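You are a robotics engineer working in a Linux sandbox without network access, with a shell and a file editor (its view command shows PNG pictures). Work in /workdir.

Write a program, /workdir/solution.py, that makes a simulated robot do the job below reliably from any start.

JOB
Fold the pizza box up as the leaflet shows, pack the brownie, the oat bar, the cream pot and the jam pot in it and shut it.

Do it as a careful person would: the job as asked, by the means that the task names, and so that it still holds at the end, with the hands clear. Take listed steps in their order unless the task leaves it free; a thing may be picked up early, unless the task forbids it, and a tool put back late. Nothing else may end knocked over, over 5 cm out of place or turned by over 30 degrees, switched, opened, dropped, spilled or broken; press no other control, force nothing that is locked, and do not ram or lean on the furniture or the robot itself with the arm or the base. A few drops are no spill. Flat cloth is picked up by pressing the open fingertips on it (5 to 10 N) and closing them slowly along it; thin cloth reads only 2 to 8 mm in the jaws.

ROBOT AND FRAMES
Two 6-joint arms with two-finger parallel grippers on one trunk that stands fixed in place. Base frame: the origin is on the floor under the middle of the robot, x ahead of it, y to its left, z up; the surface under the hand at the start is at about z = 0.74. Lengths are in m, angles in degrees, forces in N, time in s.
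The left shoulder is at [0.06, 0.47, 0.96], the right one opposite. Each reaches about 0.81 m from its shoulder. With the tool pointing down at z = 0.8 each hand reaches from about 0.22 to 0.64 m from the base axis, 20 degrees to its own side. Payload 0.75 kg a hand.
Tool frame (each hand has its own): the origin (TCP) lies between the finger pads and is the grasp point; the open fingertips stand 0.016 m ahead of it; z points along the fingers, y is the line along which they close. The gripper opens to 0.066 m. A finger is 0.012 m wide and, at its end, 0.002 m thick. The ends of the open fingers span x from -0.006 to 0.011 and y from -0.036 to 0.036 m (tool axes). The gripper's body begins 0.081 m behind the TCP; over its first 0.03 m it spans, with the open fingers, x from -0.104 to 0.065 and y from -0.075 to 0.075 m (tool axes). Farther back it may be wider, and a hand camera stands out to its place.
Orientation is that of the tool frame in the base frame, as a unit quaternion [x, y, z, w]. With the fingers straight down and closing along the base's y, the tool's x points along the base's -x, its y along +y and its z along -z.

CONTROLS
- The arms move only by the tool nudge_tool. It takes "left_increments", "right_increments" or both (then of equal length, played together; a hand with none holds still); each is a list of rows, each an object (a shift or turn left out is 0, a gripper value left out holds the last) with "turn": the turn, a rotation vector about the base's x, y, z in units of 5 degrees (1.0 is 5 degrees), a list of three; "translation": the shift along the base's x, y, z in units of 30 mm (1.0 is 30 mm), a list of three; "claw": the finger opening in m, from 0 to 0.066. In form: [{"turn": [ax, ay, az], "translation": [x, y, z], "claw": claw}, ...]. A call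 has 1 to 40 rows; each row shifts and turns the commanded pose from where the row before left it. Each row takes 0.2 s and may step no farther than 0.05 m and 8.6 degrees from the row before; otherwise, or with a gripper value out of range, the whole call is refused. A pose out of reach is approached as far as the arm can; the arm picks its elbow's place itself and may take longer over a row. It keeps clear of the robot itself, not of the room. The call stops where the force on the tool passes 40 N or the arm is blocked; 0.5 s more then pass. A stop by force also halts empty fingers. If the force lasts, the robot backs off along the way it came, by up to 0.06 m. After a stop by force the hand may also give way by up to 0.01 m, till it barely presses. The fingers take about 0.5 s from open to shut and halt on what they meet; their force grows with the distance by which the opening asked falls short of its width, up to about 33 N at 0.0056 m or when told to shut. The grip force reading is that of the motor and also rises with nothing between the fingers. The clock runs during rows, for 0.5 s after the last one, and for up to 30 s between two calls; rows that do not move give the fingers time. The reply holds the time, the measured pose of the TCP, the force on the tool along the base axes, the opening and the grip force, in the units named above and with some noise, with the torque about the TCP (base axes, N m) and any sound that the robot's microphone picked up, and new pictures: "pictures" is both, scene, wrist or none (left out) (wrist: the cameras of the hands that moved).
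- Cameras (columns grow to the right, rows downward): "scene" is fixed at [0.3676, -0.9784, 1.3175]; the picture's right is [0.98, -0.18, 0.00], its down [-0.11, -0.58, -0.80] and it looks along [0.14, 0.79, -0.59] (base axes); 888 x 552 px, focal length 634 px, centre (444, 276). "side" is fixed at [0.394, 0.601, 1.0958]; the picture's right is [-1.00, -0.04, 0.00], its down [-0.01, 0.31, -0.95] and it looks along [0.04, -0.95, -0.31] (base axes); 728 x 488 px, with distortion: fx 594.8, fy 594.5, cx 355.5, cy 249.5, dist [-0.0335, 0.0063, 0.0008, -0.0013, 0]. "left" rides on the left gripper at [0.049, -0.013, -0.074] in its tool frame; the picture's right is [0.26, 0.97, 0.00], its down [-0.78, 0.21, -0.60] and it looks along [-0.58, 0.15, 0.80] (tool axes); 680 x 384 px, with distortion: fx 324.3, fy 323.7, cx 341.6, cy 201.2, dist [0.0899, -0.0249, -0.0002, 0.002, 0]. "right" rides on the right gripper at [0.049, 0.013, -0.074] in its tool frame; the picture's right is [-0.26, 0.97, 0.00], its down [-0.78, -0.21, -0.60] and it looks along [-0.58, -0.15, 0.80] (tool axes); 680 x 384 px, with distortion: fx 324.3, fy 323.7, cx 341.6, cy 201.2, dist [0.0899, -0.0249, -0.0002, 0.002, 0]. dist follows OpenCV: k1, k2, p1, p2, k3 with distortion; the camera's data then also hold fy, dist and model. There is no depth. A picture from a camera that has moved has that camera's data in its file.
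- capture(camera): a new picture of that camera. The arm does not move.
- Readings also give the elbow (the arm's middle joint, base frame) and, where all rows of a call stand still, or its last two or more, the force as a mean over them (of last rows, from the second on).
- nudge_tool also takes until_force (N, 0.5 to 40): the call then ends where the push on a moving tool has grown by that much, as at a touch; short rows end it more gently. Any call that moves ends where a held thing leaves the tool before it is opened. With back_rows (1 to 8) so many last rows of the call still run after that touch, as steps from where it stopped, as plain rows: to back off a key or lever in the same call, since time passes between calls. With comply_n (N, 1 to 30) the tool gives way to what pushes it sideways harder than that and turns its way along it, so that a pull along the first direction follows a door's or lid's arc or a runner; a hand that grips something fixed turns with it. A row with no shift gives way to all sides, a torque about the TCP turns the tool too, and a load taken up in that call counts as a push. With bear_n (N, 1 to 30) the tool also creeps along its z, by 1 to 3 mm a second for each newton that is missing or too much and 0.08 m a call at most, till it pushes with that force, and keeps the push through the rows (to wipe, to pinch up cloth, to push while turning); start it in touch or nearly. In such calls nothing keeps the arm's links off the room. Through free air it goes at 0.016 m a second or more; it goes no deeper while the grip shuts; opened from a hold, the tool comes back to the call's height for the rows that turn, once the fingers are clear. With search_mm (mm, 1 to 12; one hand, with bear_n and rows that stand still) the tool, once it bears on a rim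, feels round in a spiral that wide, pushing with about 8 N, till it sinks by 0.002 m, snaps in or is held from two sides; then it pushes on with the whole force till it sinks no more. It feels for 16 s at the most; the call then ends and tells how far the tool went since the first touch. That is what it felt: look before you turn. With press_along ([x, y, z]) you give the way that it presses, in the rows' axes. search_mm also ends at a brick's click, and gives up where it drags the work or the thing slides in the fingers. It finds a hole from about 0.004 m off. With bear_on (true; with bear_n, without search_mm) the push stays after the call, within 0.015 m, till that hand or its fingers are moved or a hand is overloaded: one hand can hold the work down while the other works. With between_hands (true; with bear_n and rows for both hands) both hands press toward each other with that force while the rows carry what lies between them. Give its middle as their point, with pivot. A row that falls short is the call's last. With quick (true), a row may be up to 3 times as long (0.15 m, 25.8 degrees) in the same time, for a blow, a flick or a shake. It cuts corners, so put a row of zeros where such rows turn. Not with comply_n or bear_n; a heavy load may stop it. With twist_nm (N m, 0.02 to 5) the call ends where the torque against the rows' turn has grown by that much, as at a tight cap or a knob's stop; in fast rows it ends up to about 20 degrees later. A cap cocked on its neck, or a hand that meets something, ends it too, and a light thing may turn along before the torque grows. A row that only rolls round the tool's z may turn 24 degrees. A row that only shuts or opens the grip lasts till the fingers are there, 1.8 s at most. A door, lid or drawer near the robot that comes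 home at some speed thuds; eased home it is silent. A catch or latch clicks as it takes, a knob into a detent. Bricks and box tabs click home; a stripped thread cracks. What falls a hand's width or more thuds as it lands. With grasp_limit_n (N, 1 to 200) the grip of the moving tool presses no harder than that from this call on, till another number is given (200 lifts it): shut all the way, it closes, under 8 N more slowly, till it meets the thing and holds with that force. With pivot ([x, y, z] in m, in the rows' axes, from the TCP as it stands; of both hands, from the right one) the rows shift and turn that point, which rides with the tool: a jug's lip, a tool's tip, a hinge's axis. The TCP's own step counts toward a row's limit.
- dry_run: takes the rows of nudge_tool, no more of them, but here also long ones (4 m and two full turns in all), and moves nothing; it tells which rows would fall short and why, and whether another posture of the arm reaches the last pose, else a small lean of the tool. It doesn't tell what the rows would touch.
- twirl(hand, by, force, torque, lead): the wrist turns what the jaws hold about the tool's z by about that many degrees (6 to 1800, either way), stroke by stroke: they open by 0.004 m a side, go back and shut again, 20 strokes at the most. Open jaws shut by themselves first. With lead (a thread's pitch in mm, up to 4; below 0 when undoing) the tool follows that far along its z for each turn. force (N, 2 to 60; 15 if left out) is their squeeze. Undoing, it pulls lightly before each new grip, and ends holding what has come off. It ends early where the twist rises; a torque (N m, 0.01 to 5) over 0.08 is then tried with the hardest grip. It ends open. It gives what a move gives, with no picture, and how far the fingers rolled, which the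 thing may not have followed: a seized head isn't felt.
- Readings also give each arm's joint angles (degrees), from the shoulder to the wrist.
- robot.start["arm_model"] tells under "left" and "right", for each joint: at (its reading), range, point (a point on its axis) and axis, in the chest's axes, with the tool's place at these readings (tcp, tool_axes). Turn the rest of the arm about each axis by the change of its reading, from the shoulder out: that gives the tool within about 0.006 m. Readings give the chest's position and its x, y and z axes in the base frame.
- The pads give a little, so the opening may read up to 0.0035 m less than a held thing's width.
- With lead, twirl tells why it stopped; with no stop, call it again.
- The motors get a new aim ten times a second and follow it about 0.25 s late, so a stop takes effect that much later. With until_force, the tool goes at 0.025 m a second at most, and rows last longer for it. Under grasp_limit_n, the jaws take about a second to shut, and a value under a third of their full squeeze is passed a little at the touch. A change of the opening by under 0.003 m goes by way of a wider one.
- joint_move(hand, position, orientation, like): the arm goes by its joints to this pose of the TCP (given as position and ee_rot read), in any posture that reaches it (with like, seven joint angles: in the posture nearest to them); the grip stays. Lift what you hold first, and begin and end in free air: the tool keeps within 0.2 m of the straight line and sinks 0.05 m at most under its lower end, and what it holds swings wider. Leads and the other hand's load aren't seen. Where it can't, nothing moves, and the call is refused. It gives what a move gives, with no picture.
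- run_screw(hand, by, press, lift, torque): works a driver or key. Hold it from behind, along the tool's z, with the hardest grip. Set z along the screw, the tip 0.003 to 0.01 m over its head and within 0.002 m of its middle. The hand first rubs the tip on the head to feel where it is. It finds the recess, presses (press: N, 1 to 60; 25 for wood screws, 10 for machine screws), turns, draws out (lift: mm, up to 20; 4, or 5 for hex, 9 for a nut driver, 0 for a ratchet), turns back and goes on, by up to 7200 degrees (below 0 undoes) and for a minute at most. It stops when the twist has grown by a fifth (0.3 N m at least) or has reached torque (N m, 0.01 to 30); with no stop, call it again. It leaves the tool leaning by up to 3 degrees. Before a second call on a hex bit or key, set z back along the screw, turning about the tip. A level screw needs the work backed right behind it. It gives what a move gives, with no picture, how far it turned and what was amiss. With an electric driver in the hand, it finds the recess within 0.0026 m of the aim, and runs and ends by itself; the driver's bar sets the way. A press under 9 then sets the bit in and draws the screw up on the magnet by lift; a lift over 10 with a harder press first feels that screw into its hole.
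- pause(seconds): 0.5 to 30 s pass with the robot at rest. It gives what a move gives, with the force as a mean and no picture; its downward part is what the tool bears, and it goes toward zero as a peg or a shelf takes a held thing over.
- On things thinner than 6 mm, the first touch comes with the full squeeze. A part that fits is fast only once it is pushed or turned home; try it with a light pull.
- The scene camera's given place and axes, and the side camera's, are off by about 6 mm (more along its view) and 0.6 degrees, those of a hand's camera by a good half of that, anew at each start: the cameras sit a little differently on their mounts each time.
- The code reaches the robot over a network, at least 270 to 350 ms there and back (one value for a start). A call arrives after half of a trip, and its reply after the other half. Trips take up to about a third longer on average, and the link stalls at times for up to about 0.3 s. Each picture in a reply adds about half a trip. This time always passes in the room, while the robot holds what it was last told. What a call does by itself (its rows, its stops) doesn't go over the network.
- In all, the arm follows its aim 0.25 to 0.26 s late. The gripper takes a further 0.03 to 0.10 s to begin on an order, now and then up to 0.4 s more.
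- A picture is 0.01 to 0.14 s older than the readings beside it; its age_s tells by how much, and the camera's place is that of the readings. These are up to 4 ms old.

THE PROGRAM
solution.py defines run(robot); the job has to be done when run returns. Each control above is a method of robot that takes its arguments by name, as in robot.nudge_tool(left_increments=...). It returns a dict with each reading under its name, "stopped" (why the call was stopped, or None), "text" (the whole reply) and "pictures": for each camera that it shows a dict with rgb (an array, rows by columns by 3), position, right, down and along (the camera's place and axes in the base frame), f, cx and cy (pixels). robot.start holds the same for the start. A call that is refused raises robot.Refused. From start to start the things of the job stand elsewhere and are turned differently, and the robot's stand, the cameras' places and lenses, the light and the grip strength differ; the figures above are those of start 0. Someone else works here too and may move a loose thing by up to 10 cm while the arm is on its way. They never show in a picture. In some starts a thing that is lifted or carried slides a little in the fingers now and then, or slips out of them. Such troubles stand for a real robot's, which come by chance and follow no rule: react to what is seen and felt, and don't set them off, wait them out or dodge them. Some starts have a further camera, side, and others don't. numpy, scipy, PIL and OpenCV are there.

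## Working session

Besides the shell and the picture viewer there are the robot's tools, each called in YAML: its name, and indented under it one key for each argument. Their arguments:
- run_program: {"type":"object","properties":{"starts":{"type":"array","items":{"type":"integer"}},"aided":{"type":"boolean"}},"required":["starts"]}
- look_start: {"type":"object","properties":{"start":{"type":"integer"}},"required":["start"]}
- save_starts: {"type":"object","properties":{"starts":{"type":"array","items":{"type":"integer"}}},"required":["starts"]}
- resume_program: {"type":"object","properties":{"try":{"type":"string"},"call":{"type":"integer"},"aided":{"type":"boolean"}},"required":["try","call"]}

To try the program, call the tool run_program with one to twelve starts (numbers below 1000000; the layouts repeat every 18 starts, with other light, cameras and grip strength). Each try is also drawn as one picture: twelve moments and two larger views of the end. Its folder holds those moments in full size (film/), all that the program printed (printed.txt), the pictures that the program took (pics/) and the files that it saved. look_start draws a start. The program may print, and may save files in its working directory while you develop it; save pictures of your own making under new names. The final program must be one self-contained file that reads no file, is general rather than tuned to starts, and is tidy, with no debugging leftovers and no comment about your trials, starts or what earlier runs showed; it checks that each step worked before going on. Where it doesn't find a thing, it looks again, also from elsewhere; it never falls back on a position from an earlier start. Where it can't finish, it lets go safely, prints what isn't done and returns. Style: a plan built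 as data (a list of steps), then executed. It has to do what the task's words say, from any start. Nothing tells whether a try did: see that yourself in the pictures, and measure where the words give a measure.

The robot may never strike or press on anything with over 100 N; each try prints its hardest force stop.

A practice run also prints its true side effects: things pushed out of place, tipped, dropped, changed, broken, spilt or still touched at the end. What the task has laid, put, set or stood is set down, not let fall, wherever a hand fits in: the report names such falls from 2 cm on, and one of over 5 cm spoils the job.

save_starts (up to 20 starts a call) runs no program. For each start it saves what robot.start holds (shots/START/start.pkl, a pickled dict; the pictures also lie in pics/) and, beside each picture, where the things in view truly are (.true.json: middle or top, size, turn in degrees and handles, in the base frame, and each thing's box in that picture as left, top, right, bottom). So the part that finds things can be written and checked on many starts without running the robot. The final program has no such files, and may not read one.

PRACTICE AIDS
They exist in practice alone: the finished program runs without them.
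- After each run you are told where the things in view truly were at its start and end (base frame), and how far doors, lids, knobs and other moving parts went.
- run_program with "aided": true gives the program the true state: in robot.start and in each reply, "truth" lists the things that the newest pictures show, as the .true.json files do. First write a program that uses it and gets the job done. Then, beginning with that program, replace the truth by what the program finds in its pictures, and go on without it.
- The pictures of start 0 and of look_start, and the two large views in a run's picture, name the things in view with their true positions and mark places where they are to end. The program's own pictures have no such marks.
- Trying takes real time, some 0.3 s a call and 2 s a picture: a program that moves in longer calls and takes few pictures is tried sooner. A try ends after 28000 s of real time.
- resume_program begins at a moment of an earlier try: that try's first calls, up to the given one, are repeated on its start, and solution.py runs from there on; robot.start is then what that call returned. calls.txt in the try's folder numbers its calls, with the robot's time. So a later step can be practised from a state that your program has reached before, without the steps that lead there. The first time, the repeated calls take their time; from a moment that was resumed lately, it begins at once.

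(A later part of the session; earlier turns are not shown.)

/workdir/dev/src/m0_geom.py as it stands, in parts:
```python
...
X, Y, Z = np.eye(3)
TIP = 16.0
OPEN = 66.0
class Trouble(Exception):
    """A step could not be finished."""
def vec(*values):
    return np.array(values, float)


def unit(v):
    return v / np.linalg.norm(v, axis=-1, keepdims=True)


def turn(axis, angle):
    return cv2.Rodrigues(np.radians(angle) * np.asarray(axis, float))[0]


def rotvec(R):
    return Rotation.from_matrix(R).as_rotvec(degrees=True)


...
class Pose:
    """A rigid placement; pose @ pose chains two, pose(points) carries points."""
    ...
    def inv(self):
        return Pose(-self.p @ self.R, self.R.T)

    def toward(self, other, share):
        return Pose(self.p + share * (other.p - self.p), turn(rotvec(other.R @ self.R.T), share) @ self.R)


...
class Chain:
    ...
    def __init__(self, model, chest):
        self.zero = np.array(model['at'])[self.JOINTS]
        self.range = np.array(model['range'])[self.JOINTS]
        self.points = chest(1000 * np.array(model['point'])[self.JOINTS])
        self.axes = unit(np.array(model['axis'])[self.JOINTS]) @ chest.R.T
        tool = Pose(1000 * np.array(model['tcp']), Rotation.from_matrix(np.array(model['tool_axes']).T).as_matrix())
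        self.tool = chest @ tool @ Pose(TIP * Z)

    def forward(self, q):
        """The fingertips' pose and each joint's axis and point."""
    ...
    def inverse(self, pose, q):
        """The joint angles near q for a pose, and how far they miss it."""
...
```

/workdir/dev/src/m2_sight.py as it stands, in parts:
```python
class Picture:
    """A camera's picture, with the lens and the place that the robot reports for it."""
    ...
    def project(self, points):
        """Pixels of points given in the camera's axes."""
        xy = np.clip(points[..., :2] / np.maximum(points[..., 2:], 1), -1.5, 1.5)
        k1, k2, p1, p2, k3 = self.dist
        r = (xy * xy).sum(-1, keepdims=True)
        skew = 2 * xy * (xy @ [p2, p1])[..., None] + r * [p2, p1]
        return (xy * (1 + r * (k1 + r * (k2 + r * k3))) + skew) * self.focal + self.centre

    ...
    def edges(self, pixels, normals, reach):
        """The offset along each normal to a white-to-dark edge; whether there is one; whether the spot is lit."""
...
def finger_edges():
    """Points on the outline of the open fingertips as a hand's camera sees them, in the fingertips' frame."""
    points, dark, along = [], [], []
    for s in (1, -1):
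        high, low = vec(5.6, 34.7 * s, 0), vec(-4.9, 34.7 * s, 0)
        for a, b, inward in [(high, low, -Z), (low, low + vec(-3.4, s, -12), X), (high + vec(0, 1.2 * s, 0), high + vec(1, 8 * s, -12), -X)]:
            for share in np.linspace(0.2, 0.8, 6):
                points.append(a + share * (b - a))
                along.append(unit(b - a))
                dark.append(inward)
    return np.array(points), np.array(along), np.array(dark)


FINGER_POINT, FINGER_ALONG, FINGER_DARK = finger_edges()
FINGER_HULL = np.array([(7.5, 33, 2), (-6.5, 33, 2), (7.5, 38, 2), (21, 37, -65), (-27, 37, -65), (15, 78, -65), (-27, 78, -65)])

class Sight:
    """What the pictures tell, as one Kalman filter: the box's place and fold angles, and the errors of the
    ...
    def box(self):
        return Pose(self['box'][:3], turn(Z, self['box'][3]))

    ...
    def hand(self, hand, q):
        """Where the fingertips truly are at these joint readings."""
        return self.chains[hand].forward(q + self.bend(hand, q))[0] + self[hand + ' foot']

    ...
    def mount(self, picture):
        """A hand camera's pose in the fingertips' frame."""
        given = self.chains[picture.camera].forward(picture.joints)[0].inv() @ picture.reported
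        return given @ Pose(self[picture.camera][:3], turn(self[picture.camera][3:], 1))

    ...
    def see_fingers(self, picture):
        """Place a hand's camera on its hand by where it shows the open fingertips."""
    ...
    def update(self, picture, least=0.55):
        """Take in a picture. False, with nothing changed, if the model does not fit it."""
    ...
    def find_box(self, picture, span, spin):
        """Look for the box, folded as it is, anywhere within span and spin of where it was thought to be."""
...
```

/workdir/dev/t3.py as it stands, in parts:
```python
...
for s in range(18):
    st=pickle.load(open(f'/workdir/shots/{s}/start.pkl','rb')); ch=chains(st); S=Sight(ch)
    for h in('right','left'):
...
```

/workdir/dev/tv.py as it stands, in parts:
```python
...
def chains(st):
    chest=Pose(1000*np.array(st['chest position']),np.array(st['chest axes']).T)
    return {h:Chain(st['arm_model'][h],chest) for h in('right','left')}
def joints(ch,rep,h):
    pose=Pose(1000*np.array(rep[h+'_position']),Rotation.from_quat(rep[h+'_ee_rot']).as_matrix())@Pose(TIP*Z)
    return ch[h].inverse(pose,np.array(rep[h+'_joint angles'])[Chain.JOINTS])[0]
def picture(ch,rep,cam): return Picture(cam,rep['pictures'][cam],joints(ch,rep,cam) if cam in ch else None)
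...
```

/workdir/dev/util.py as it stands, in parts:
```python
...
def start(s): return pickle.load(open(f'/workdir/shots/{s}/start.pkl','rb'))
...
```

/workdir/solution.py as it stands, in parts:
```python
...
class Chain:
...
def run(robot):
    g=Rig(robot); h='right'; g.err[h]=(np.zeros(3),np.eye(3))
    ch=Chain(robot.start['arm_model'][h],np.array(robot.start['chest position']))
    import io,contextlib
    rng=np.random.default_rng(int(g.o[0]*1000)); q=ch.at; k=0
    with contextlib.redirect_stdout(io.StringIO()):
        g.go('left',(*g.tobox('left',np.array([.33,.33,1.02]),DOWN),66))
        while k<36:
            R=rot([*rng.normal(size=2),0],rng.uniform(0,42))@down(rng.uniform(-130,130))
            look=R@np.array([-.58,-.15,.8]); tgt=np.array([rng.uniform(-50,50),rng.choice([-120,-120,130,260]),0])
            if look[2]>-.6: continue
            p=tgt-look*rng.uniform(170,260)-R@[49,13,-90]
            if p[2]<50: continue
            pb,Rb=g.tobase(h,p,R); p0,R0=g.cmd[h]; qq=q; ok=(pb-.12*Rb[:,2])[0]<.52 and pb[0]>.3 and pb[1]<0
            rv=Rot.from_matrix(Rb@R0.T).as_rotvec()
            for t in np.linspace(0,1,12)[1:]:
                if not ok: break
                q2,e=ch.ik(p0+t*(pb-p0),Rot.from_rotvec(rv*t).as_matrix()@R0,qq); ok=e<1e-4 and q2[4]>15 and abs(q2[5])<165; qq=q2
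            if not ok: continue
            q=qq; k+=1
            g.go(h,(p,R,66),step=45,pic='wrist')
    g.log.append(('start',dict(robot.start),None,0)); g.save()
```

```bash
cd /workdir/dev; python - <<'EOF'
s=open('src/m0_geom.py').read()
s=s.replace("TIP = 16.0","TIP = np.array([3.2, 0, 16])").replace("Pose(TIP * Z)","Pose(TIP)")
open('src/m0_geom.py','w').write(s)
s=open('tv.py').read().replace("Pose(TIP*Z)","Pose(TIP)"); open('tv.py','w').write(s)
s=open('src/m2_sight.py').read()
s=s.replace("vec(5.6, 34.7 * s, 0), vec(-4.9, 34.7 * s, 0)","vec(4.9, 32.7 * s, 0), vec(-4.9, 32.7 * s, 0)")
s=s.replace("(7.5, 33, 2), (-6.5, 33, 2), (7.5, 38, 2), (21, 37, -65), (-27, 37, -65), (15, 78, -65), (-27, 78, -65)","(6.8, 31, 2), (-6.5, 31, 2), (6.8, 36, 2), (18, 35, -62), (-28, 35, -62), (14, 74, -62), (-28, 74, -62)")
open('src/m2_sight.py','w').write(s)
EOF
cat > t4.py <<'EOF'
from tv import *
from scipy.optimize import least_squares
# measure finger edge pixels in all start pictures, then fit the shape with per-camera mounts
D=[]
for s in range(18):
    st=pickle.load(open(f'/workdir/shots/{s}/start.pkl','rb')); ch=chains(st)
    for h in('right','left'):
        S=Sight(ch); pic=picture(ch,st,h); given=S.mount(pic)
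        if not S.see_fingers(pic): continue
        back=S.mount(pic).inv(); px=pic.project(back(FINGER_POINT)); nr=unit(pic.project(back(FINGER_POINT+FINGER_ALONG))-px)[:,::-1]*[1,-1]
        nr*=np.sign(((pic.project(back(FINGER_POINT+FINGER_DARK))-px)*nr).sum(1))[:,None]; off,f,_=pic.edges(px,nr,4)
        pic.rgb=pic.blue=pic.clear=None
        if f.all(): D.append((pic,given,px+off[:,None]*nr,nr,S[h]))
print(len(D),np.mean([d[4] for d in D],0))
def pts(a):
    P=[]
    for s in(1,-1):
        hi,lo=vec(a[0],32.7*s,0),vec(a[1],32.7*s,0)
        for p,q in[(hi,lo),(lo,lo+vec(a[2],s,-12)),(hi+vec(a[3],1.2*s,0),hi+vec(a[4],a[5]*s,-12))]:
            P+=[p+t*(q-p) for t in np.linspace(.2,.8,6)]
    return np.array(P)
def f(x):
    P=pts(x[:6]); r=[]
    for i,(pic,g,t,n,_) in enumerate(D):
        m=x[6+6*i:12+6*i]; r+=[((pic.project((g@Pose(m[:3],turn(m[3:],1))).inv()(P))-t)*n).sum(1),m/[3,3,5,.3,.3,.3]*.5]
    return np.concatenate(r)
x=least_squares(f,np.r_[4.9,-4.9,-3.4,0,1,8,np.concatenate([np.r_[d[4]] for d in D])]).x
print(x[:6],np.median(np.abs(f(x))),x[6:].reshape(-1,6).mean(0),x[6:].reshape(-1,6).std(0))
EOF
python t4.py
```

```text
17 [-0.42  0.82 -0.8   0.   -0.01  0.01]
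[ 22.4   -4.81  -3.98 -17.25 -15.17   7.5 ] 0.10139346331204405 [-0.52  0.39 -0.93  0.01 -0.    0.01] [1.03 2.49 3.41 0.07 0.06 0.21]
```

```bash
cd /workdir/dev; python - <<'EOF'
s=open('src/m2_sight.py').read()
s=s.replace("vec(4.9, 32.7 * s, 0), vec(-4.9, 32.7 * s, 0)","vec(4.8, 32.7 * s, 0), vec(-4.8, 32.7 * s, 0)").replace("vec(-3.4, s, -12)","vec(-4, s, -12)").replace("(high + vec(0, 1.2 * s, 0), high + vec(1, 8 * s, -12), -X)","(high + vec(0.3, 1.2 * s, 0), high + vec(2.4, 7.5 * s, -12), -X)")
open('src/m2_sight.py','w').write(s)
import pickle
st=pickle.load(open('/workdir/shots/0/start.pkl','rb')); print(st['arm_model']['right']['range'], list(st))
EOF
cat > src/m3_arm.py <<'EOF'
FRICTION = vec(0.15, 0.75, 0.4, 0.1, 0.15, 0.15)
STIFFNESS = vec(2, 5, 4, 1.5, 1, 0.3)


def down(azimuth):
    """Fingers straight down, with the camera's side toward this azimuth."""
    return turn(Z, azimuth) @ np.diag([1.0, -1, -1])


class Arm:
    """Moves one hand's fingertips to true poses in the base frame, allowing for the joints' errors, friction and give."""

    def __init__(self, job, name):
        self.job, self.name, self.chain = job, name, job.sight.chains[name]
        self.slack = np.zeros(6)
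        self.claw = 1000 * self.reading('gripper_width')
        self.anchor()

    def reading(self, name):
        return np.array(self.job.reply[f'{self.name}_{name}'])

    @property
    def q(self):
        tool = Pose(1000 * self.reading('position'), Rotation.from_quat(self.reading('ee_rot')).as_matrix())
        return self.chain.inverse(tool @ Pose(TIP), self.reading('joint angles')[Chain.JOINTS])[0]

    @property
    def pose(self):
        return self.job.sight.hand(self.name, self.q)

    @property
    def width(self):
        return 1000 * float(self.reading('gripper_width'))

    def anchor(self):
        """Reckon the next move from where the hand has come to rest."""
        self.q_goal, self.goal, self.load = self.q, self.pose, np.zeros(6)
        self.aim = self.chain.forward(self.q_goal + FRICTION * self.slack)[0]

    def solve(self, pose, q=None):
        """The joint readings at which the fingertips have this pose, and how far they miss it."""
        sight, miss = self.job.sight, 0
        if q is None:
            way = pose.p - 200 * pose.R[:, 2] - self.chain.points[0]
            q = vec(np.degrees(np.arctan2(way[1], way[0])), 25, 80, 0, 70, 0)
            q[5] = rotvec(self.chain.forward(q)[0].R.T @ pose.R)[2]
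        for _ in range(2):
            bend = sight.bend(self.name, q)
            q, miss = self.chain.inverse(pose + -sight[self.name + ' foot'], q + bend)
            q = q - bend
        return q, miss

    def rows_to(self, q, claw):
        """The rows that take the command on to these joint readings."""
        self.slack = np.clip(self.slack + (q - self.q_goal) / 0.12, -1, 1)
        pose, axes, points = self.chain.forward(q)
        give = (np.cross(axes, pose.p - points) @ self.load[:3] + axes @ self.load[3:]) / 1000 / STIFFNESS
        aim = self.chain.forward(q + FRICTION * self.slack + give)[0]
        shift, spin = aim(-TIP) - self.aim(-TIP), rotvec(aim.R @ self.aim.R.T)
        count = int(max(np.linalg.norm(shift) / 49, np.linalg.norm(spin) / 8.5)) + 1
        self.q_goal, self.aim = q, aim
        row = {'translation': (shift / count / 30).tolist(), 'turn': (spin / count / 5).tolist(), 'claw': float(np.clip(claw, 0, OPEN)) / 1000}
        return [row] * count

    def send(self, rows, free, **options):
        for first in range(0, len(rows), 40):
            reply = self.job.call('nudge_tool', **{self.name + '_increments': rows[first:first + 40]}, **options)
            if reply['stopped']:
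                self.slack = np.zeros(6)
                break
        if free or reply['stopped']:
            self.anchor()
        return reply

    def move(self, *path, claw=None, step=30, spin=7, free=True, push=None, wait=0, **options):
        """Go straight from pose to pose. push is the force, or force and torque, to put on what the fingers touch."""
        rows, start = [], self.load
        self.claw = self.claw if claw is None else claw
        end = start if push is None and not free else np.pad(np.zeros(3) if push is None else push, (0, 3))[:6]
        poses = []
        for pose in path:
            count = int(max(np.linalg.norm(pose.p - self.goal.p) / step, np.linalg.norm(rotvec(pose.R @ self.goal.R.T)) / spin)) + 1
            poses += [self.goal.toward(pose, i / count) for i in range(1, count + 1)]
            self.goal = pose
        for i, pose in enumerate(poses + [self.goal] * wait, 1):
            q, miss = self.solve(pose, self.q_goal)
            if miss > 6:
                raise Trouble(f'the {self.name} hand cannot reach {pose.p.round()}')
            self.load = start + (end - start) * min(1, i / 3, ) if len(poses) + wait > 2 else end
            rows += self.rows_to(q, self.claw)
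        return self.send(rows, free, **options)

    def travel(self, pose, claw=None, height=850):
        """Go to a pose by the joints, through free air, with the fingertips at that height or higher on the way."""
        self.claw = self.claw if claw is None else claw
        q, miss = self.solve(pose)
        if miss > 2:
            raise Trouble(f'the {self.name} hand cannot reach {pose.p.round()}')
        stops = [self.solve(self.goal + max(0, height - self.goal.p[2]) * Z, self.q_goal)[0], self.solve(pose + max(0, height - pose.p[2]) * Z, q)[0], q]
        rows = []
        for stop in stops:
            start = self.q_goal
            count = int(np.max(np.abs(stop - start) / [5, 5, 5, 7, 7, 7.5]) + 0.9)
            for i in range(1, count + 1):
                rows += self.rows_to(start + (stop - start) * i / count, self.claw)
        return self.send(rows or self.rows_to(q, self.claw), True)

    def settle(self, pose, within=1.2, tries=3, **options):
        """Correct what the soft joints have left of a move."""
        for _ in range(tries):
            now = self.pose
            if np.linalg.norm(now.p - pose.p) < within and np.linalg.norm(rotvec(now.R @ pose.R.T)) < 0.6 * within:
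                break
            self.move(pose, wait=1, **options)


class Cell:
    """The robot, its arms and what it has seen."""

    def __init__(self, robot):
        self.robot, self.reply = robot, robot.start
        chest = Pose(1000 * np.array(self.reply['chest position']), np.array(self.reply['chest axes']).T)
        self.sight = Sight({hand: Chain(self.reply['arm_model'][hand], chest) for hand in ('right', 'left')})
        self.right, self.left = Arm(self, 'right'), Arm(self, 'left')

    def call(self, control, **arguments):
        reply = getattr(self.robot, control)(**arguments)
        self.reply = {**self.reply, **reply}
        return reply

    def picture(self, camera):
        data = self.call('capture', camera=camera)['pictures'][camera]
        return Picture(camera, data, None if camera == 'scene' else getattr(self, camera).q)


EOF
cat > src/dev.py <<'EOF'
import pickle, time, os
np.set_printoptions(precision=1, suppress=True, linewidth=220)
SH={'right side':'RS','left side':'LS','right front ear':'RFE','left front ear':'LFE','right back ear':'RBE','left back ear':'LBE','front wall':'FW','wall top':'WT','inner wall':'IW','back wall':'BW','right lid wing':'RW','left lid wing':'LW','lid flap':'LF'}
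class Dev:
    log=[]; n=0; states={}; th={}; job=None; tag=''; loud=True
def _call(self, control, **kw):
    rep=Dev.call0(self,control,**kw); Dev.n+=1; Dev.job=self
    Dev.log.append((Dev.tag,dict(rep),(control,kw,(self.sight.x.copy(),self.sight.P.astype(np.float64).copy()) if rep.get('pictures') else None),Dev.n))
    Dev.new={t['name']:t for t in rep.get('truth',[])} if rep.get('pictures') else {}; Dev.th.update(Dev.new)
    return rep
Dev.call0=Cell.call; Cell.call=_call
def _send(self,rows,free,**kw):
    goal=self.goal; rep=Dev.send0(self,rows,free,**kw)
    if Dev.loud:
        B=self.job.sight.box; now=self.pose
        extra=' | '.join(l for l in rep['text'].split('\n') if not l.startswith(('left','right','clock','chest','stopped','stops so','picture','truth')))[:150]
        print(Dev.n,Dev.tag,self.name[0],f"p={B.inv()(now.p)} d={(now.p-goal.p)@B.R} dr={rotvec(now.R@goal.R.T)@B.R} F={(self.reading('wrist_force')@B.R).round()} T={(self.reading('torque')@B.R*10).round()} w={self.width:.1f} g={self.reading('finger_force')}",(rep['stopped'] or '')[:90],extra,tstr() if rep.get('pictures') else '')
    return rep
Dev.send0=Arm.send; Arm.send=_send
def tstr():
    out=' '.join(f"{SH.get(n[10:],n[10:])}={t['now']:.0f}" for n,t in sorted(Dev.new.items()) if 'now' in t and abs(t['now'])>.5)
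    if 'pizza box' in Dev.new:
        b=Dev.new['pizza box']; out+=f" box={np.array(b['centre'][:2])*1000} {b['yaw']} tilt={b['tilt']}"
    return out
def tag(t): Dev.tag=t
def snap(job,cam='scene'):
    pic=job.picture(cam); print(Dev.n,Dev.tag,cam,tstr()); return pic
def mark(job,name=''):
    S=job.sight
    Dev.states[Dev.n]=dict(x=S.x.copy(),P=S.P.copy(),reply={k:v for k,v in job.reply.items() if k!='pictures'},th=dict(Dev.th),
        extra={k:v for k,v in vars(job).items() if k not in('robot','reply','sight','left','right') and not callable(v)},
        arms={a.name:dict(slack=a.slack,claw=a.claw,q_goal=a.q_goal,load=a.load,goal=(a.goal.p,a.goal.R),aim=(a.aim.p,a.aim.R)) for a in(job.left,job.right)})
    print('MARK',Dev.n,name,'t=%.0f'%job.reply['clock'])
def restore(robot,cls,run,n):
    import glob
    d=[f for f in sorted(glob.glob(f'/workdir/runs/{run}*/states.pkl'))][0]; Dev.states=pickle.load(open(d,'rb')); st=Dev.states[n]; Dev.states={k:v for k,v in Dev.states.items() if k<=n}
    class R:
        start={**st['reply'],**robot.start}
        def __getattr__(s,k): return getattr(robot,k)
    job=cls(R()); job.sight.x,job.sight.P=st['x'],st['P']; Dev.n=n; Dev.th=st['th']; vars(job).update(st['extra'])
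    for a in(job.left,job.right):
        v=dict(st['arms'][a.name]); v['goal']=Pose(*v['goal']); v['aim']=Pose(*v['aim']); vars(a).update(v)
    return job
def run(robot):
    try: main(robot)
    finally:
        Dev.log.append(('start',dict(robot.start),None,-1))
        pickle.dump(Dev.log,open('log.pkl','wb')); pickle.dump(Dev.states,open('states.pkl','wb'))


EOF
cat > mk.sh <<'EOF'
cd /workdir/dev; cat src/m*.py src/dev.py e.py > ../solution.py; python -m py_compile ../solution.py
EOF
cat > e.py <<'EOF'
def calibrate(job):
    S=job.sight; arm=job.right
    print('scene',S.find_box(Picture('scene',job.reply['pictures']['scene']),170,48),S['box'])
    print('wrist',S.update(Picture('right',job.reply['pictures']['right'],arm.q)),S.match)
    job.left.travel(Pose([300,330,1000],down(180)))
    for tgt,az,lean,dist in[((0,40),0,(0,0),280),((0,-110),70,(0,25),190),((0,-110),-70,(0,-25),190),((0,200),-70,(20,0),200),((0,130),60,(-20,0),200)]:
        R=S.box.R@turn([*lean,0],1)@down(az); look=R@vec(-.58,-.15,.8)
        arm.travel(Pose(S.box([*tgt,0])-look*dist-R@vec(46,13,-90),R))
        pic=job.picture('right'); print(S.see_fingers(pic),S.update(pic),S.match,S['box'],S['right joints'],S['right'])
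def main(robot):
    job=Cell(robot); S=job.sight; arm=job.right
    calibrate(job); mark(job,'cal')
    for k,(p,az,lean) in enumerate([((-150,200),0,0),((-150,-60),80,0),((20,0),0,30)]):
        P=S.box@Pose([*p,0 if k<2 else 3],turn(Y,lean)@down(az))
        tag('hover'); arm.travel(P+25*Z,claw=0); arm.settle(P+20*Z); arm.move(P+10*Z,step=5); arm.move(P+2*Z,step=4)
        Dev.loud=False
        def raw(d):
            job.call('nudge_tool',right_increments=[{'translation':[x/60 for x in d]}]*2)
        tag(f'k{k}')
        for d in [(0,0,-2.5)]*7+[(0,4,0)]*2+[(0,-4,0)]*4+[(0,4,0)]*2+[(-4,0,0)]*2+[(4,0,0)]*3+[(0,0,5)]*4: raw(d)
        Dev.loud=True; tag('up'); arm.anchor(); arm.move(P+40*Z)
EOF
sh mk.sh
```

```text
[[-175.0, 175.0], [-104.0, 70.0], [0.0, 0.0], [2.0, 178.0], [-175.0, 175.0], [-105.0, 126.0], [-175.0, 175.0]] ['stopped', 'text', 'clock', 'left_position', 'left_ee_rot', 'left_wrist_force', 'left_torque', 'left_gripper_width', 'left_finger_force', 'left_joint angles', 'left_elbow', 'right_position', 'right_ee_rot', 'right_wrist_force', 'right_torque', 'right_gripper_width', 'right_finger_force', 'right_joint angles', 'right_elbow', 'chest position', 'chest axes', 'pictures', 'arm_model']
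```

run_program:
  starts: [0]
  aided: true

```text
start 0: the program crashed; ended at 13 s after 5 calls; force stops 0; side effects: none; picture: runs/015_start0/film.png
truly, at the start (base frame, m): pizza box middle [0.462, -0.25, 0.741], turned 169.0 degrees; brownie middle [0.557, 0.09, 0.757], turned -98.0 degrees; pizza box inside top [0.462, -0.252, 0.743], turned 169.0 degrees; oat bar middle [0.535, 0.0, 0.755], turned -15.0 degrees; cream pot middle [0.449, 0.113, 0.755], turned -102.0 degrees; jam pot middle [0.431, 0.025, 0.755], turned -102.0 degrees; pizza box right side middle [0.356, -0.23, 0.741], turned to 0.0 degrees (shut 90.0, open 0.0); pizza box right front ear middle [0.378, -0.116, 0.741], turned to -0.0 degrees (shut 90.0, open 0.0); pizza box front wall middle [0.484, -0.139, 0.741], turned to -0.0 degrees (shut 90.0, open 0.0); pizza box wall top middle [0.488, -0.114, 0.741], turned to 0.0 degrees (shut 90.0, open 0.0); pizza box right back ear middle [0.335, -0.34, 0.741], turned to 0.0 degrees (shut 90.0, open 0.0); pizza box back wall middle [0.441, -0.361, 0.741], turned to -0.0 degrees (shut 90.0, open 0.0); pizza box inner wall middle [0.493, -0.09, 0.741], turned to 0.0 degrees (shut 90.0, open 0.0); snack tray middle [0.494, 0.057, 0.742], turned -102.0 degrees; pizza box left side middle [0.569, -0.27, 0.741], turned to 0.0 degrees (shut 90.0, open 0.0); pizza box left front ear middle [0.59, -0.157, 0.741], turned to -0.0 degrees (shut 90.0, open 0.0)
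truly, at the end (base frame, m): pizza box middle [0.462, -0.25, 0.741], turned 169.0 degrees; brownie middle [0.557, 0.09, 0.757], turned -98.0 degrees; pizza box inside top [0.462, -0.252, 0.743], turned 169.0 degrees; oat bar middle [0.535, 0.0, 0.755], turned -15.0 degrees; cream pot middle [0.449, 0.113, 0.755], turned -102.0 degrees; jam pot middle [0.431, 0.025, 0.755], turned -102.0 degrees; pizza box right side middle [0.356, -0.23, 0.741], turned to 0.0 degrees (shut 90.0, open 0.0); pizza box right front ear middle [0.378, -0.116, 0.741], turned to -0.0 degrees (shut 90.0, open 0.0); pizza box front wall middle [0.484, -0.139, 0.741], turned to -0.0 degrees (shut 90.0, open 0.0); pizza box wall top middle [0.488, -0.114, 0.741], turned to 0.0 degrees (shut 90.0, open 0.0); pizza box inner wall middle [0.493, -0.09, 0.741], turned to 0.0 degrees (shut 90.0, open 0.0); pizza box right back ear middle [0.335, -0.34, 0.741], turned to 0.0 degrees (shut 90.0, open 0.0); pizza box back wall middle [0.441, -0.361, 0.741], turned to -0.0 degrees (shut 90.0, open 0.0); pizza box left side middle [0.569, -0.27, 0.741], turned to 0.0 degrees (shut 90.0, open 0.0); pizza box left front ear middle [0.59, -0.157, 0.741], turned to -0.0 degrees (shut 90.0, open 0.0); pizza box left back ear middle [0.547, -0.381, 0.741], turned to 0.0 degrees (shut 90.0, open 0.0)
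truly, parts that move: pizza box right side turns from 90 (shut) to 0 (open) degrees: 0 at the start, 0 to 0 on the way, 0 at the end; pizza box right front ear turns from 90 (shut) to 0 (open) degrees: -0 at the start, -0 to -0 on the way, -0 at the end; pizza box front wall turns from 90 (shut) to 0 (open) degrees: -0 at the start, -0 to -0 on the way, -0 at the end; pizza box wall top turns from 90 (shut) to 0 (open) degrees: 0 at the start, 0 to 0 on the way, 0 at the end; pizza box right back ear turns from 90 (shut) to 0 (open) degrees: 0 at the start, 0 to 0 on the way, 0 at the end; pizza box back wall turns from 90 (shut) to 0 (open) degrees: -0 at the start, -0 to -0 on the way, -0 at the end; pizza box inner wall turns from 90 (shut) to 0 (open) degrees: 0 at the start, 0 to 0 on the way, 0 at the end; pizza box left side turns from 90 (shut) to 0 (open) degrees: 0 at the start, 0 to 0 on the way, 0 at the end
scene True [ 469.3 -251.8  740.1  169.3]
wrist True (np.float64(0.9873417721518988), np.int64(234))
1  l p=[ 275.1 -537.   266.4] d=[  98.9 -263.8    6.4] dr=[1.3 0.8 0.5] F=[-5.  3.  3.] T=[-1. -2.  0.] w=65.9 g=0.1   
2  r p=[119.4  13.4 132.1] d=[  33.    33.  -116.6] dr=[ -0.4   0.5 -10.6] F=[-5. -5. -1.] T=[ 1. -1.  0.] w=65.9 g=0.0   
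True True (np.float64(0.9823788546255506), np.int64(223)) [ 466.  -247.1  740.   169.3] [-0.1 -0.2 -0.1  1.5 -0.8 -0.1] [-0.4 -3.2  3.5 -0.2 -0.1 -0.1]
4  r p=[ 60.1 -53.4  42. ] d=[-55.4 -67.5 -90.3] dr=[13.5 20.8 69.2] F=[-1. -1.  2.] T=[ 2.  0. -1.] w=65.9 g=0.1   
False True (np.float64(1.0), np.int64(101)) [ 466.  -248.9  740.1  169.6] [-0.6 -0.5  0.3  1.6 -0.8 -1.1] [-0.2 -3.1  3.4 -0.1 -0.1 -0.1]
Traceback (most recent call last):
  File "solution.py", line 677, in run
    try: main(robot)
         ~~~~^^^^^^^
  File "solution.py", line 694, in main
    calibrate(job); mark(job,'cal')
    ~~~~~~~~~^^^^^
  File "solution.py", line 690, in calibrate
    arm.travel(Pose(S.box([*tgt,0])-look*dist-R@vec(46,13,-90),R))
    ~~~~~~~~~~^^^^^^^^^^^^^^^^^^^^^^^^^^^^^^^^^^^^^^^^^^^^^^^^^^^^
  File "solution.py", line 595, in travel
    raise Trouble(f'the {self.name} hand cannot reach {pose.p.round()}')
<run_path>.Trouble: the right hand cannot reach [517. -80. 799.]
```

```bash
cd /workdir/dev; python - <<'EOF'
s=open('src/m3_arm.py').read()
s=s.replace("        rows = []\n        for stop in stops:","        rows, self.goal, self.load = [], pose, np.zeros(6)\n        for stop in stops:")
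open('src/m3_arm.py','w').write(s)
s=open('e.py').read()
s=s.replace("((0,40),0,(0,0),280),((0,-110),70,(0,25),190),((0,-110),-70,(0,-25),190),((0,200),-70,(20,0),200),((0,130),60,(-20,0),200)","((0,40),0,(0,0),280),((0,-110),70,(0,20),200),((0,200),-70,(20,0),210),((0,130),20,(0,-35),200)")
s=s.replace("[((-150,200),0,0),((-150,-60),80,0),((20,0),0,30)]","[((-150,230),0,0),((60,0),80,0),((-20,0),0,30)]").replace("0 if k<2 else 3","0 if k<1 else 3")
open('e.py','w').write(s)
EOF
sh mk.sh
```

```text
(no output)
```

run_program:
  starts: [0]

```text
start 0: the program ran to its end; ended at 148 s after 100 calls; force stops 1, the hardest at 40 N; side effects: none; picture: runs/016_start0/film.png
truly, at the start (base frame, m): pizza box middle [0.462, -0.25, 0.741], turned 169.0 degrees; brownie middle [0.557, 0.09, 0.757], turned -98.0 degrees; pizza box inside top [0.462, -0.252, 0.743], turned 169.0 degrees; oat bar middle [0.535, 0.0, 0.755], turned -15.0 degrees; cream pot middle [0.449, 0.113, 0.755], turned -102.0 degrees; jam pot middle [0.431, 0.025, 0.755], turned -102.0 degrees; pizza box right side middle [0.356, -0.23, 0.741], turned to 0.0 degrees (shut 90.0, open 0.0); pizza box right front ear middle [0.378, -0.116, 0.741], turned to -0.0 degrees (shut 90.0, open 0.0); pizza box front wall middle [0.484, -0.139, 0.741], turned to -0.0 degrees (shut 90.0, open 0.0); pizza box wall top middle [0.488, -0.114, 0.741], turned to 0.0 degrees (shut 90.0, open 0.0); pizza box right back ear middle [0.335, -0.34, 0.741], turned to 0.0 degrees (shut 90.0, open 0.0); pizza box back wall middle [0.441, -0.361, 0.741], turned to -0.0 degrees (shut 90.0, open 0.0); pizza box inner wall middle [0.493, -0.09, 0.741], turned to 0.0 degrees (shut 90.0, open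 0.0); snack tray middle [0.494, 0.057, 0.742], turned -102.0 degrees; pizza box left side middle [0.569, -0.27, 0.741], turned to 0.0 degrees (shut 90.0, open 0.0); pizza box left front ear middle [0.59, -0.157, 0.741], turned to -0.0 degrees (shut 90.0, open 0.0)
truly, at the end (base frame, m): pizza box middle [0.472, -0.244, 0.741], turned 169.0 degrees; brownie middle [0.557, 0.09, 0.757], turned -98.0 degrees; pizza box inside top [0.471, -0.246, 0.743], turned 169.0 degrees; oat bar middle [0.535, 0.0, 0.755], turned -15.0 degrees; cream pot middle [0.449, 0.113, 0.755], turned -102.0 degrees; jam pot middle [0.431, 0.025, 0.755], turned -102.0 degrees; pizza box back wall middle [0.451, -0.356, 0.741], turned to -0.0 degrees (shut 90.0, open 0.0); pizza box left side middle [0.578, -0.265, 0.742], turned to 0.1 degrees (shut 90.0, open 0.0); pizza box right side middle [0.365, -0.224, 0.742], turned to 0.2 degrees (shut 90.0, open 0.0); pizza box front wall middle [0.493, -0.133, 0.742], turned to 0.1 degrees (shut 90.0, open 0.0); pizza box left back ear middle [0.557, -0.375, 0.742], turned to 0.1 degrees (shut 90.0, open 0.0); pizza box wall top middle [0.498, -0.109, 0.742], turned to -0.0 degrees (shut 90.0, open 0.0); pizza box right back ear middle [0.345, -0.335, 0.742], turned to 0.2 degrees (shut 90.0, open 0.0); pizza box left front ear middle [0.599, -0.151, 0.742], turned to 0.2 degrees (shut 90.0, open 0.0); pizza box right front ear middle [0.387, -0.111, 0.742], turned to 0.0 degrees (shut 90.0, open 0.0); pizza box inner wall middle [0.502, -0.085, 0.742], turned to -0.0 degrees (shut 90.0, open 0.0)
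truly, parts that move: pizza box right side turns from 90 (shut) to 0 (open) degrees: 0 at the start, 0 to 0.2 on the way, 0.2 at the end; pizza box right front ear turns from 90 (shut) to 0 (open) degrees: -0 at the start, -0 to -0 on the way, 0 at the end; pizza box front wall turns from 90 (shut) to 0 (open) degrees: -0 at the start, -0 to 0.1 on the way, 0.1 at the end; pizza box wall top turns from 90 (shut) to 0 (open) degrees: 0 at the start, 0 to 0 on the way, -0 at the end; pizza box right back ear turns from 90 (shut) to 0 (open) degrees: 0 at the start, 0 to 0.2 on the way, 0.2 at the end; pizza box back wall turns from 90 (shut) to 0 (open) degrees: -0 at the start, -0 to 0.1 on the way, -0 at the end; pizza box inner wall turns from 90 (shut) to 0 (open) degrees: 0 at the start, 0 to 0 on the way, -0 at the end; pizza box left side turns from 90 (shut) to 0 (open) degrees: 0 at the start, 0 to 0.1 on the way, 0.1 at the end
 r p=[ 18.4 137.   99.4] d=[-0.1 -0.9  1. ] dr=[-0.1 -1.8 -1. ] F=[-0.  0.  2.] T=[ 1. -1.  0.] w=65.9 g=0.1   
False True (np.float64(1.0), np.int64(85)) [ 462.5 -249.4  740.4  169.6] [-0.4 -1.3  1.2  1.8 -0.8 -0.9] [ 0.5 -2.9  3.2 -0.1 -0.2 -0.2]
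MARK 9 cal t=26
10 hover r p=[-147.9  229.9   21.5] d=[ 2.1 -0.1 -3.5] dr=[ 0.2 -0.   0.2] F=[-2.  0.  2.] T=[-0. -1.  0.] w=0.0 g=25.8   
11 hover r p=[-150.8  228.9   18.4] d=[-0.8 -1.1 -1.6] dr=[-0.1  0.1  0. ] F=[10.  1.  2.] T=[0. 2. 0.] w=0.0 g=25.9   
12 hover r p=[-149.5  230.    18.5] d=[ 0.5  0.  -1.5] dr=[ 0.1 -0.3 -0.2] F=[-8. -1. -3.] T=[-1.  1.  0.] w=0.0 g=25.7   
13 hover r p=[-149.2  230.4   18.7] d=[ 0.8  0.4 -1.3] dr=[-0.1 -0.3  0.2] F=[-7. -2. -2.] T=[0. 1. 0.] w=0.0 g=25.5   
14 hover r p=[-149.5  230.6   12.6] d=[0.5 0.6 2.6] dr=[-0.  -0.  -0.2] F=[-0. -0.  2.] T=[-0. -2.  0.] w=0.0 g=25.2   
15 hover r p=[-149.9  229.6    2. ] d=[ 0.1 -0.4  0. ] dr=[0.1 0.2 0.1] F=[2. 0. 3.] T=[-0. -2. -0.] w=0.0 g=25.7   
40 up r p=[-155.5  230.4   51.7] d=[-5.5  0.4 11.7] dr=[-0.2  1.1 -0. ] F=[-1.  0. -4.] T=[-0.  2.  1.] w=0.0 g=0.0   
41 hover r p=[56.9  1.5 41.6] d=[-3.1  1.5 13.6] dr=[-1.6 -0.7  0. ] F=[-1. -1.  2.] T=[ 1. -1.  0.] w=0.0 g=0.1   
42 hover r p=[60.5  2.  21.6] d=[ 0.5  2.  -1.4] dr=[ 0.3 -0.2  0. ] F=[0. 1. 3.] T=[ 1. -2. -0.] w=0.0 g=0.0   
43 hover r p=[60.1 -0.9 21.8] d=[ 0.1 -0.9 -1.2] dr=[-0.2 -0.1 -0.1] F=[ 0. -0. -0.] T=[ 1. -0.  0.] w=0.0 g=0.1   
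44 hover r p=[61.  -0.5 21.9] d=[ 1.  -0.5 -1.1] dr=[ 0.1 -0.3 -0.1] F=[-2. -2. -3.] T=[-1.  1. -0.] w=0.0 g=0.1   
45 hover r p=[58.6 -1.  16.1] d=[-1.4 -1.   3.1] dr=[-0.2  0.4  0. ] F=[-1. -2.  3.] T=[ 1. -2.  0.] w=0.0 g=0.1   
46 hover r p=[60.2  1.   4.9] d=[ 0.2  1.  -0.1] dr=[0.1 0.2 0.1] F=[-1. -1.  3.] T=[ 2. -1.  0.] w=0.0 g=0.0   
71 up r p=[59.8  2.1 41.2] d=[-0.2  2.1 -1.8] dr=[ 0.5 -0.2 -0.2] F=[-1. -1. -5.] T=[-1.  1. -0.] w=0.0 g=0.1   
72 hover r p=[-22.3  -0.5  33.4] d=[-2.3 -0.5  5.4] dr=[ 2.   0.7 -0.8] F=[-1. -2.  2.] T=[ 1. -0. -2.] w=0.0 g=0.1   
73 hover r p=[-20.3   0.2  23.1] d=[-0.3  0.2  0.1] dr=[ 0.2  0.1 -0.1] F=[-0. -2.  2.] T=[ 2. -0. -1.] w=0.0 g=0.1   
74 hover r p=[-19.5   0.3  11.6] d=[ 0.5  0.3 -1.4] dr=[-0.1 -0.3 -0. ] F=[-1. -2.  2.] T=[ 2.  0. -1.] w=0.0 g=0.1   
75 hover r p=[-20.7   0.1   6.9] d=[-0.7  0.1  1.9] dr=[-0.3  0.1  0.2] F=[3. 4. 6.] T=[-0. -0. -0.] w=0.0 g=0.6   
100 up r p=[-18.2   4.5  39.7] d=[ 1.8  4.5 -3.3] dr=[ 0.8 -0.4 -0.2] F=[-4. -5. -5.] T=[-1.  0.  1.] w=0.0 g=0.0
```

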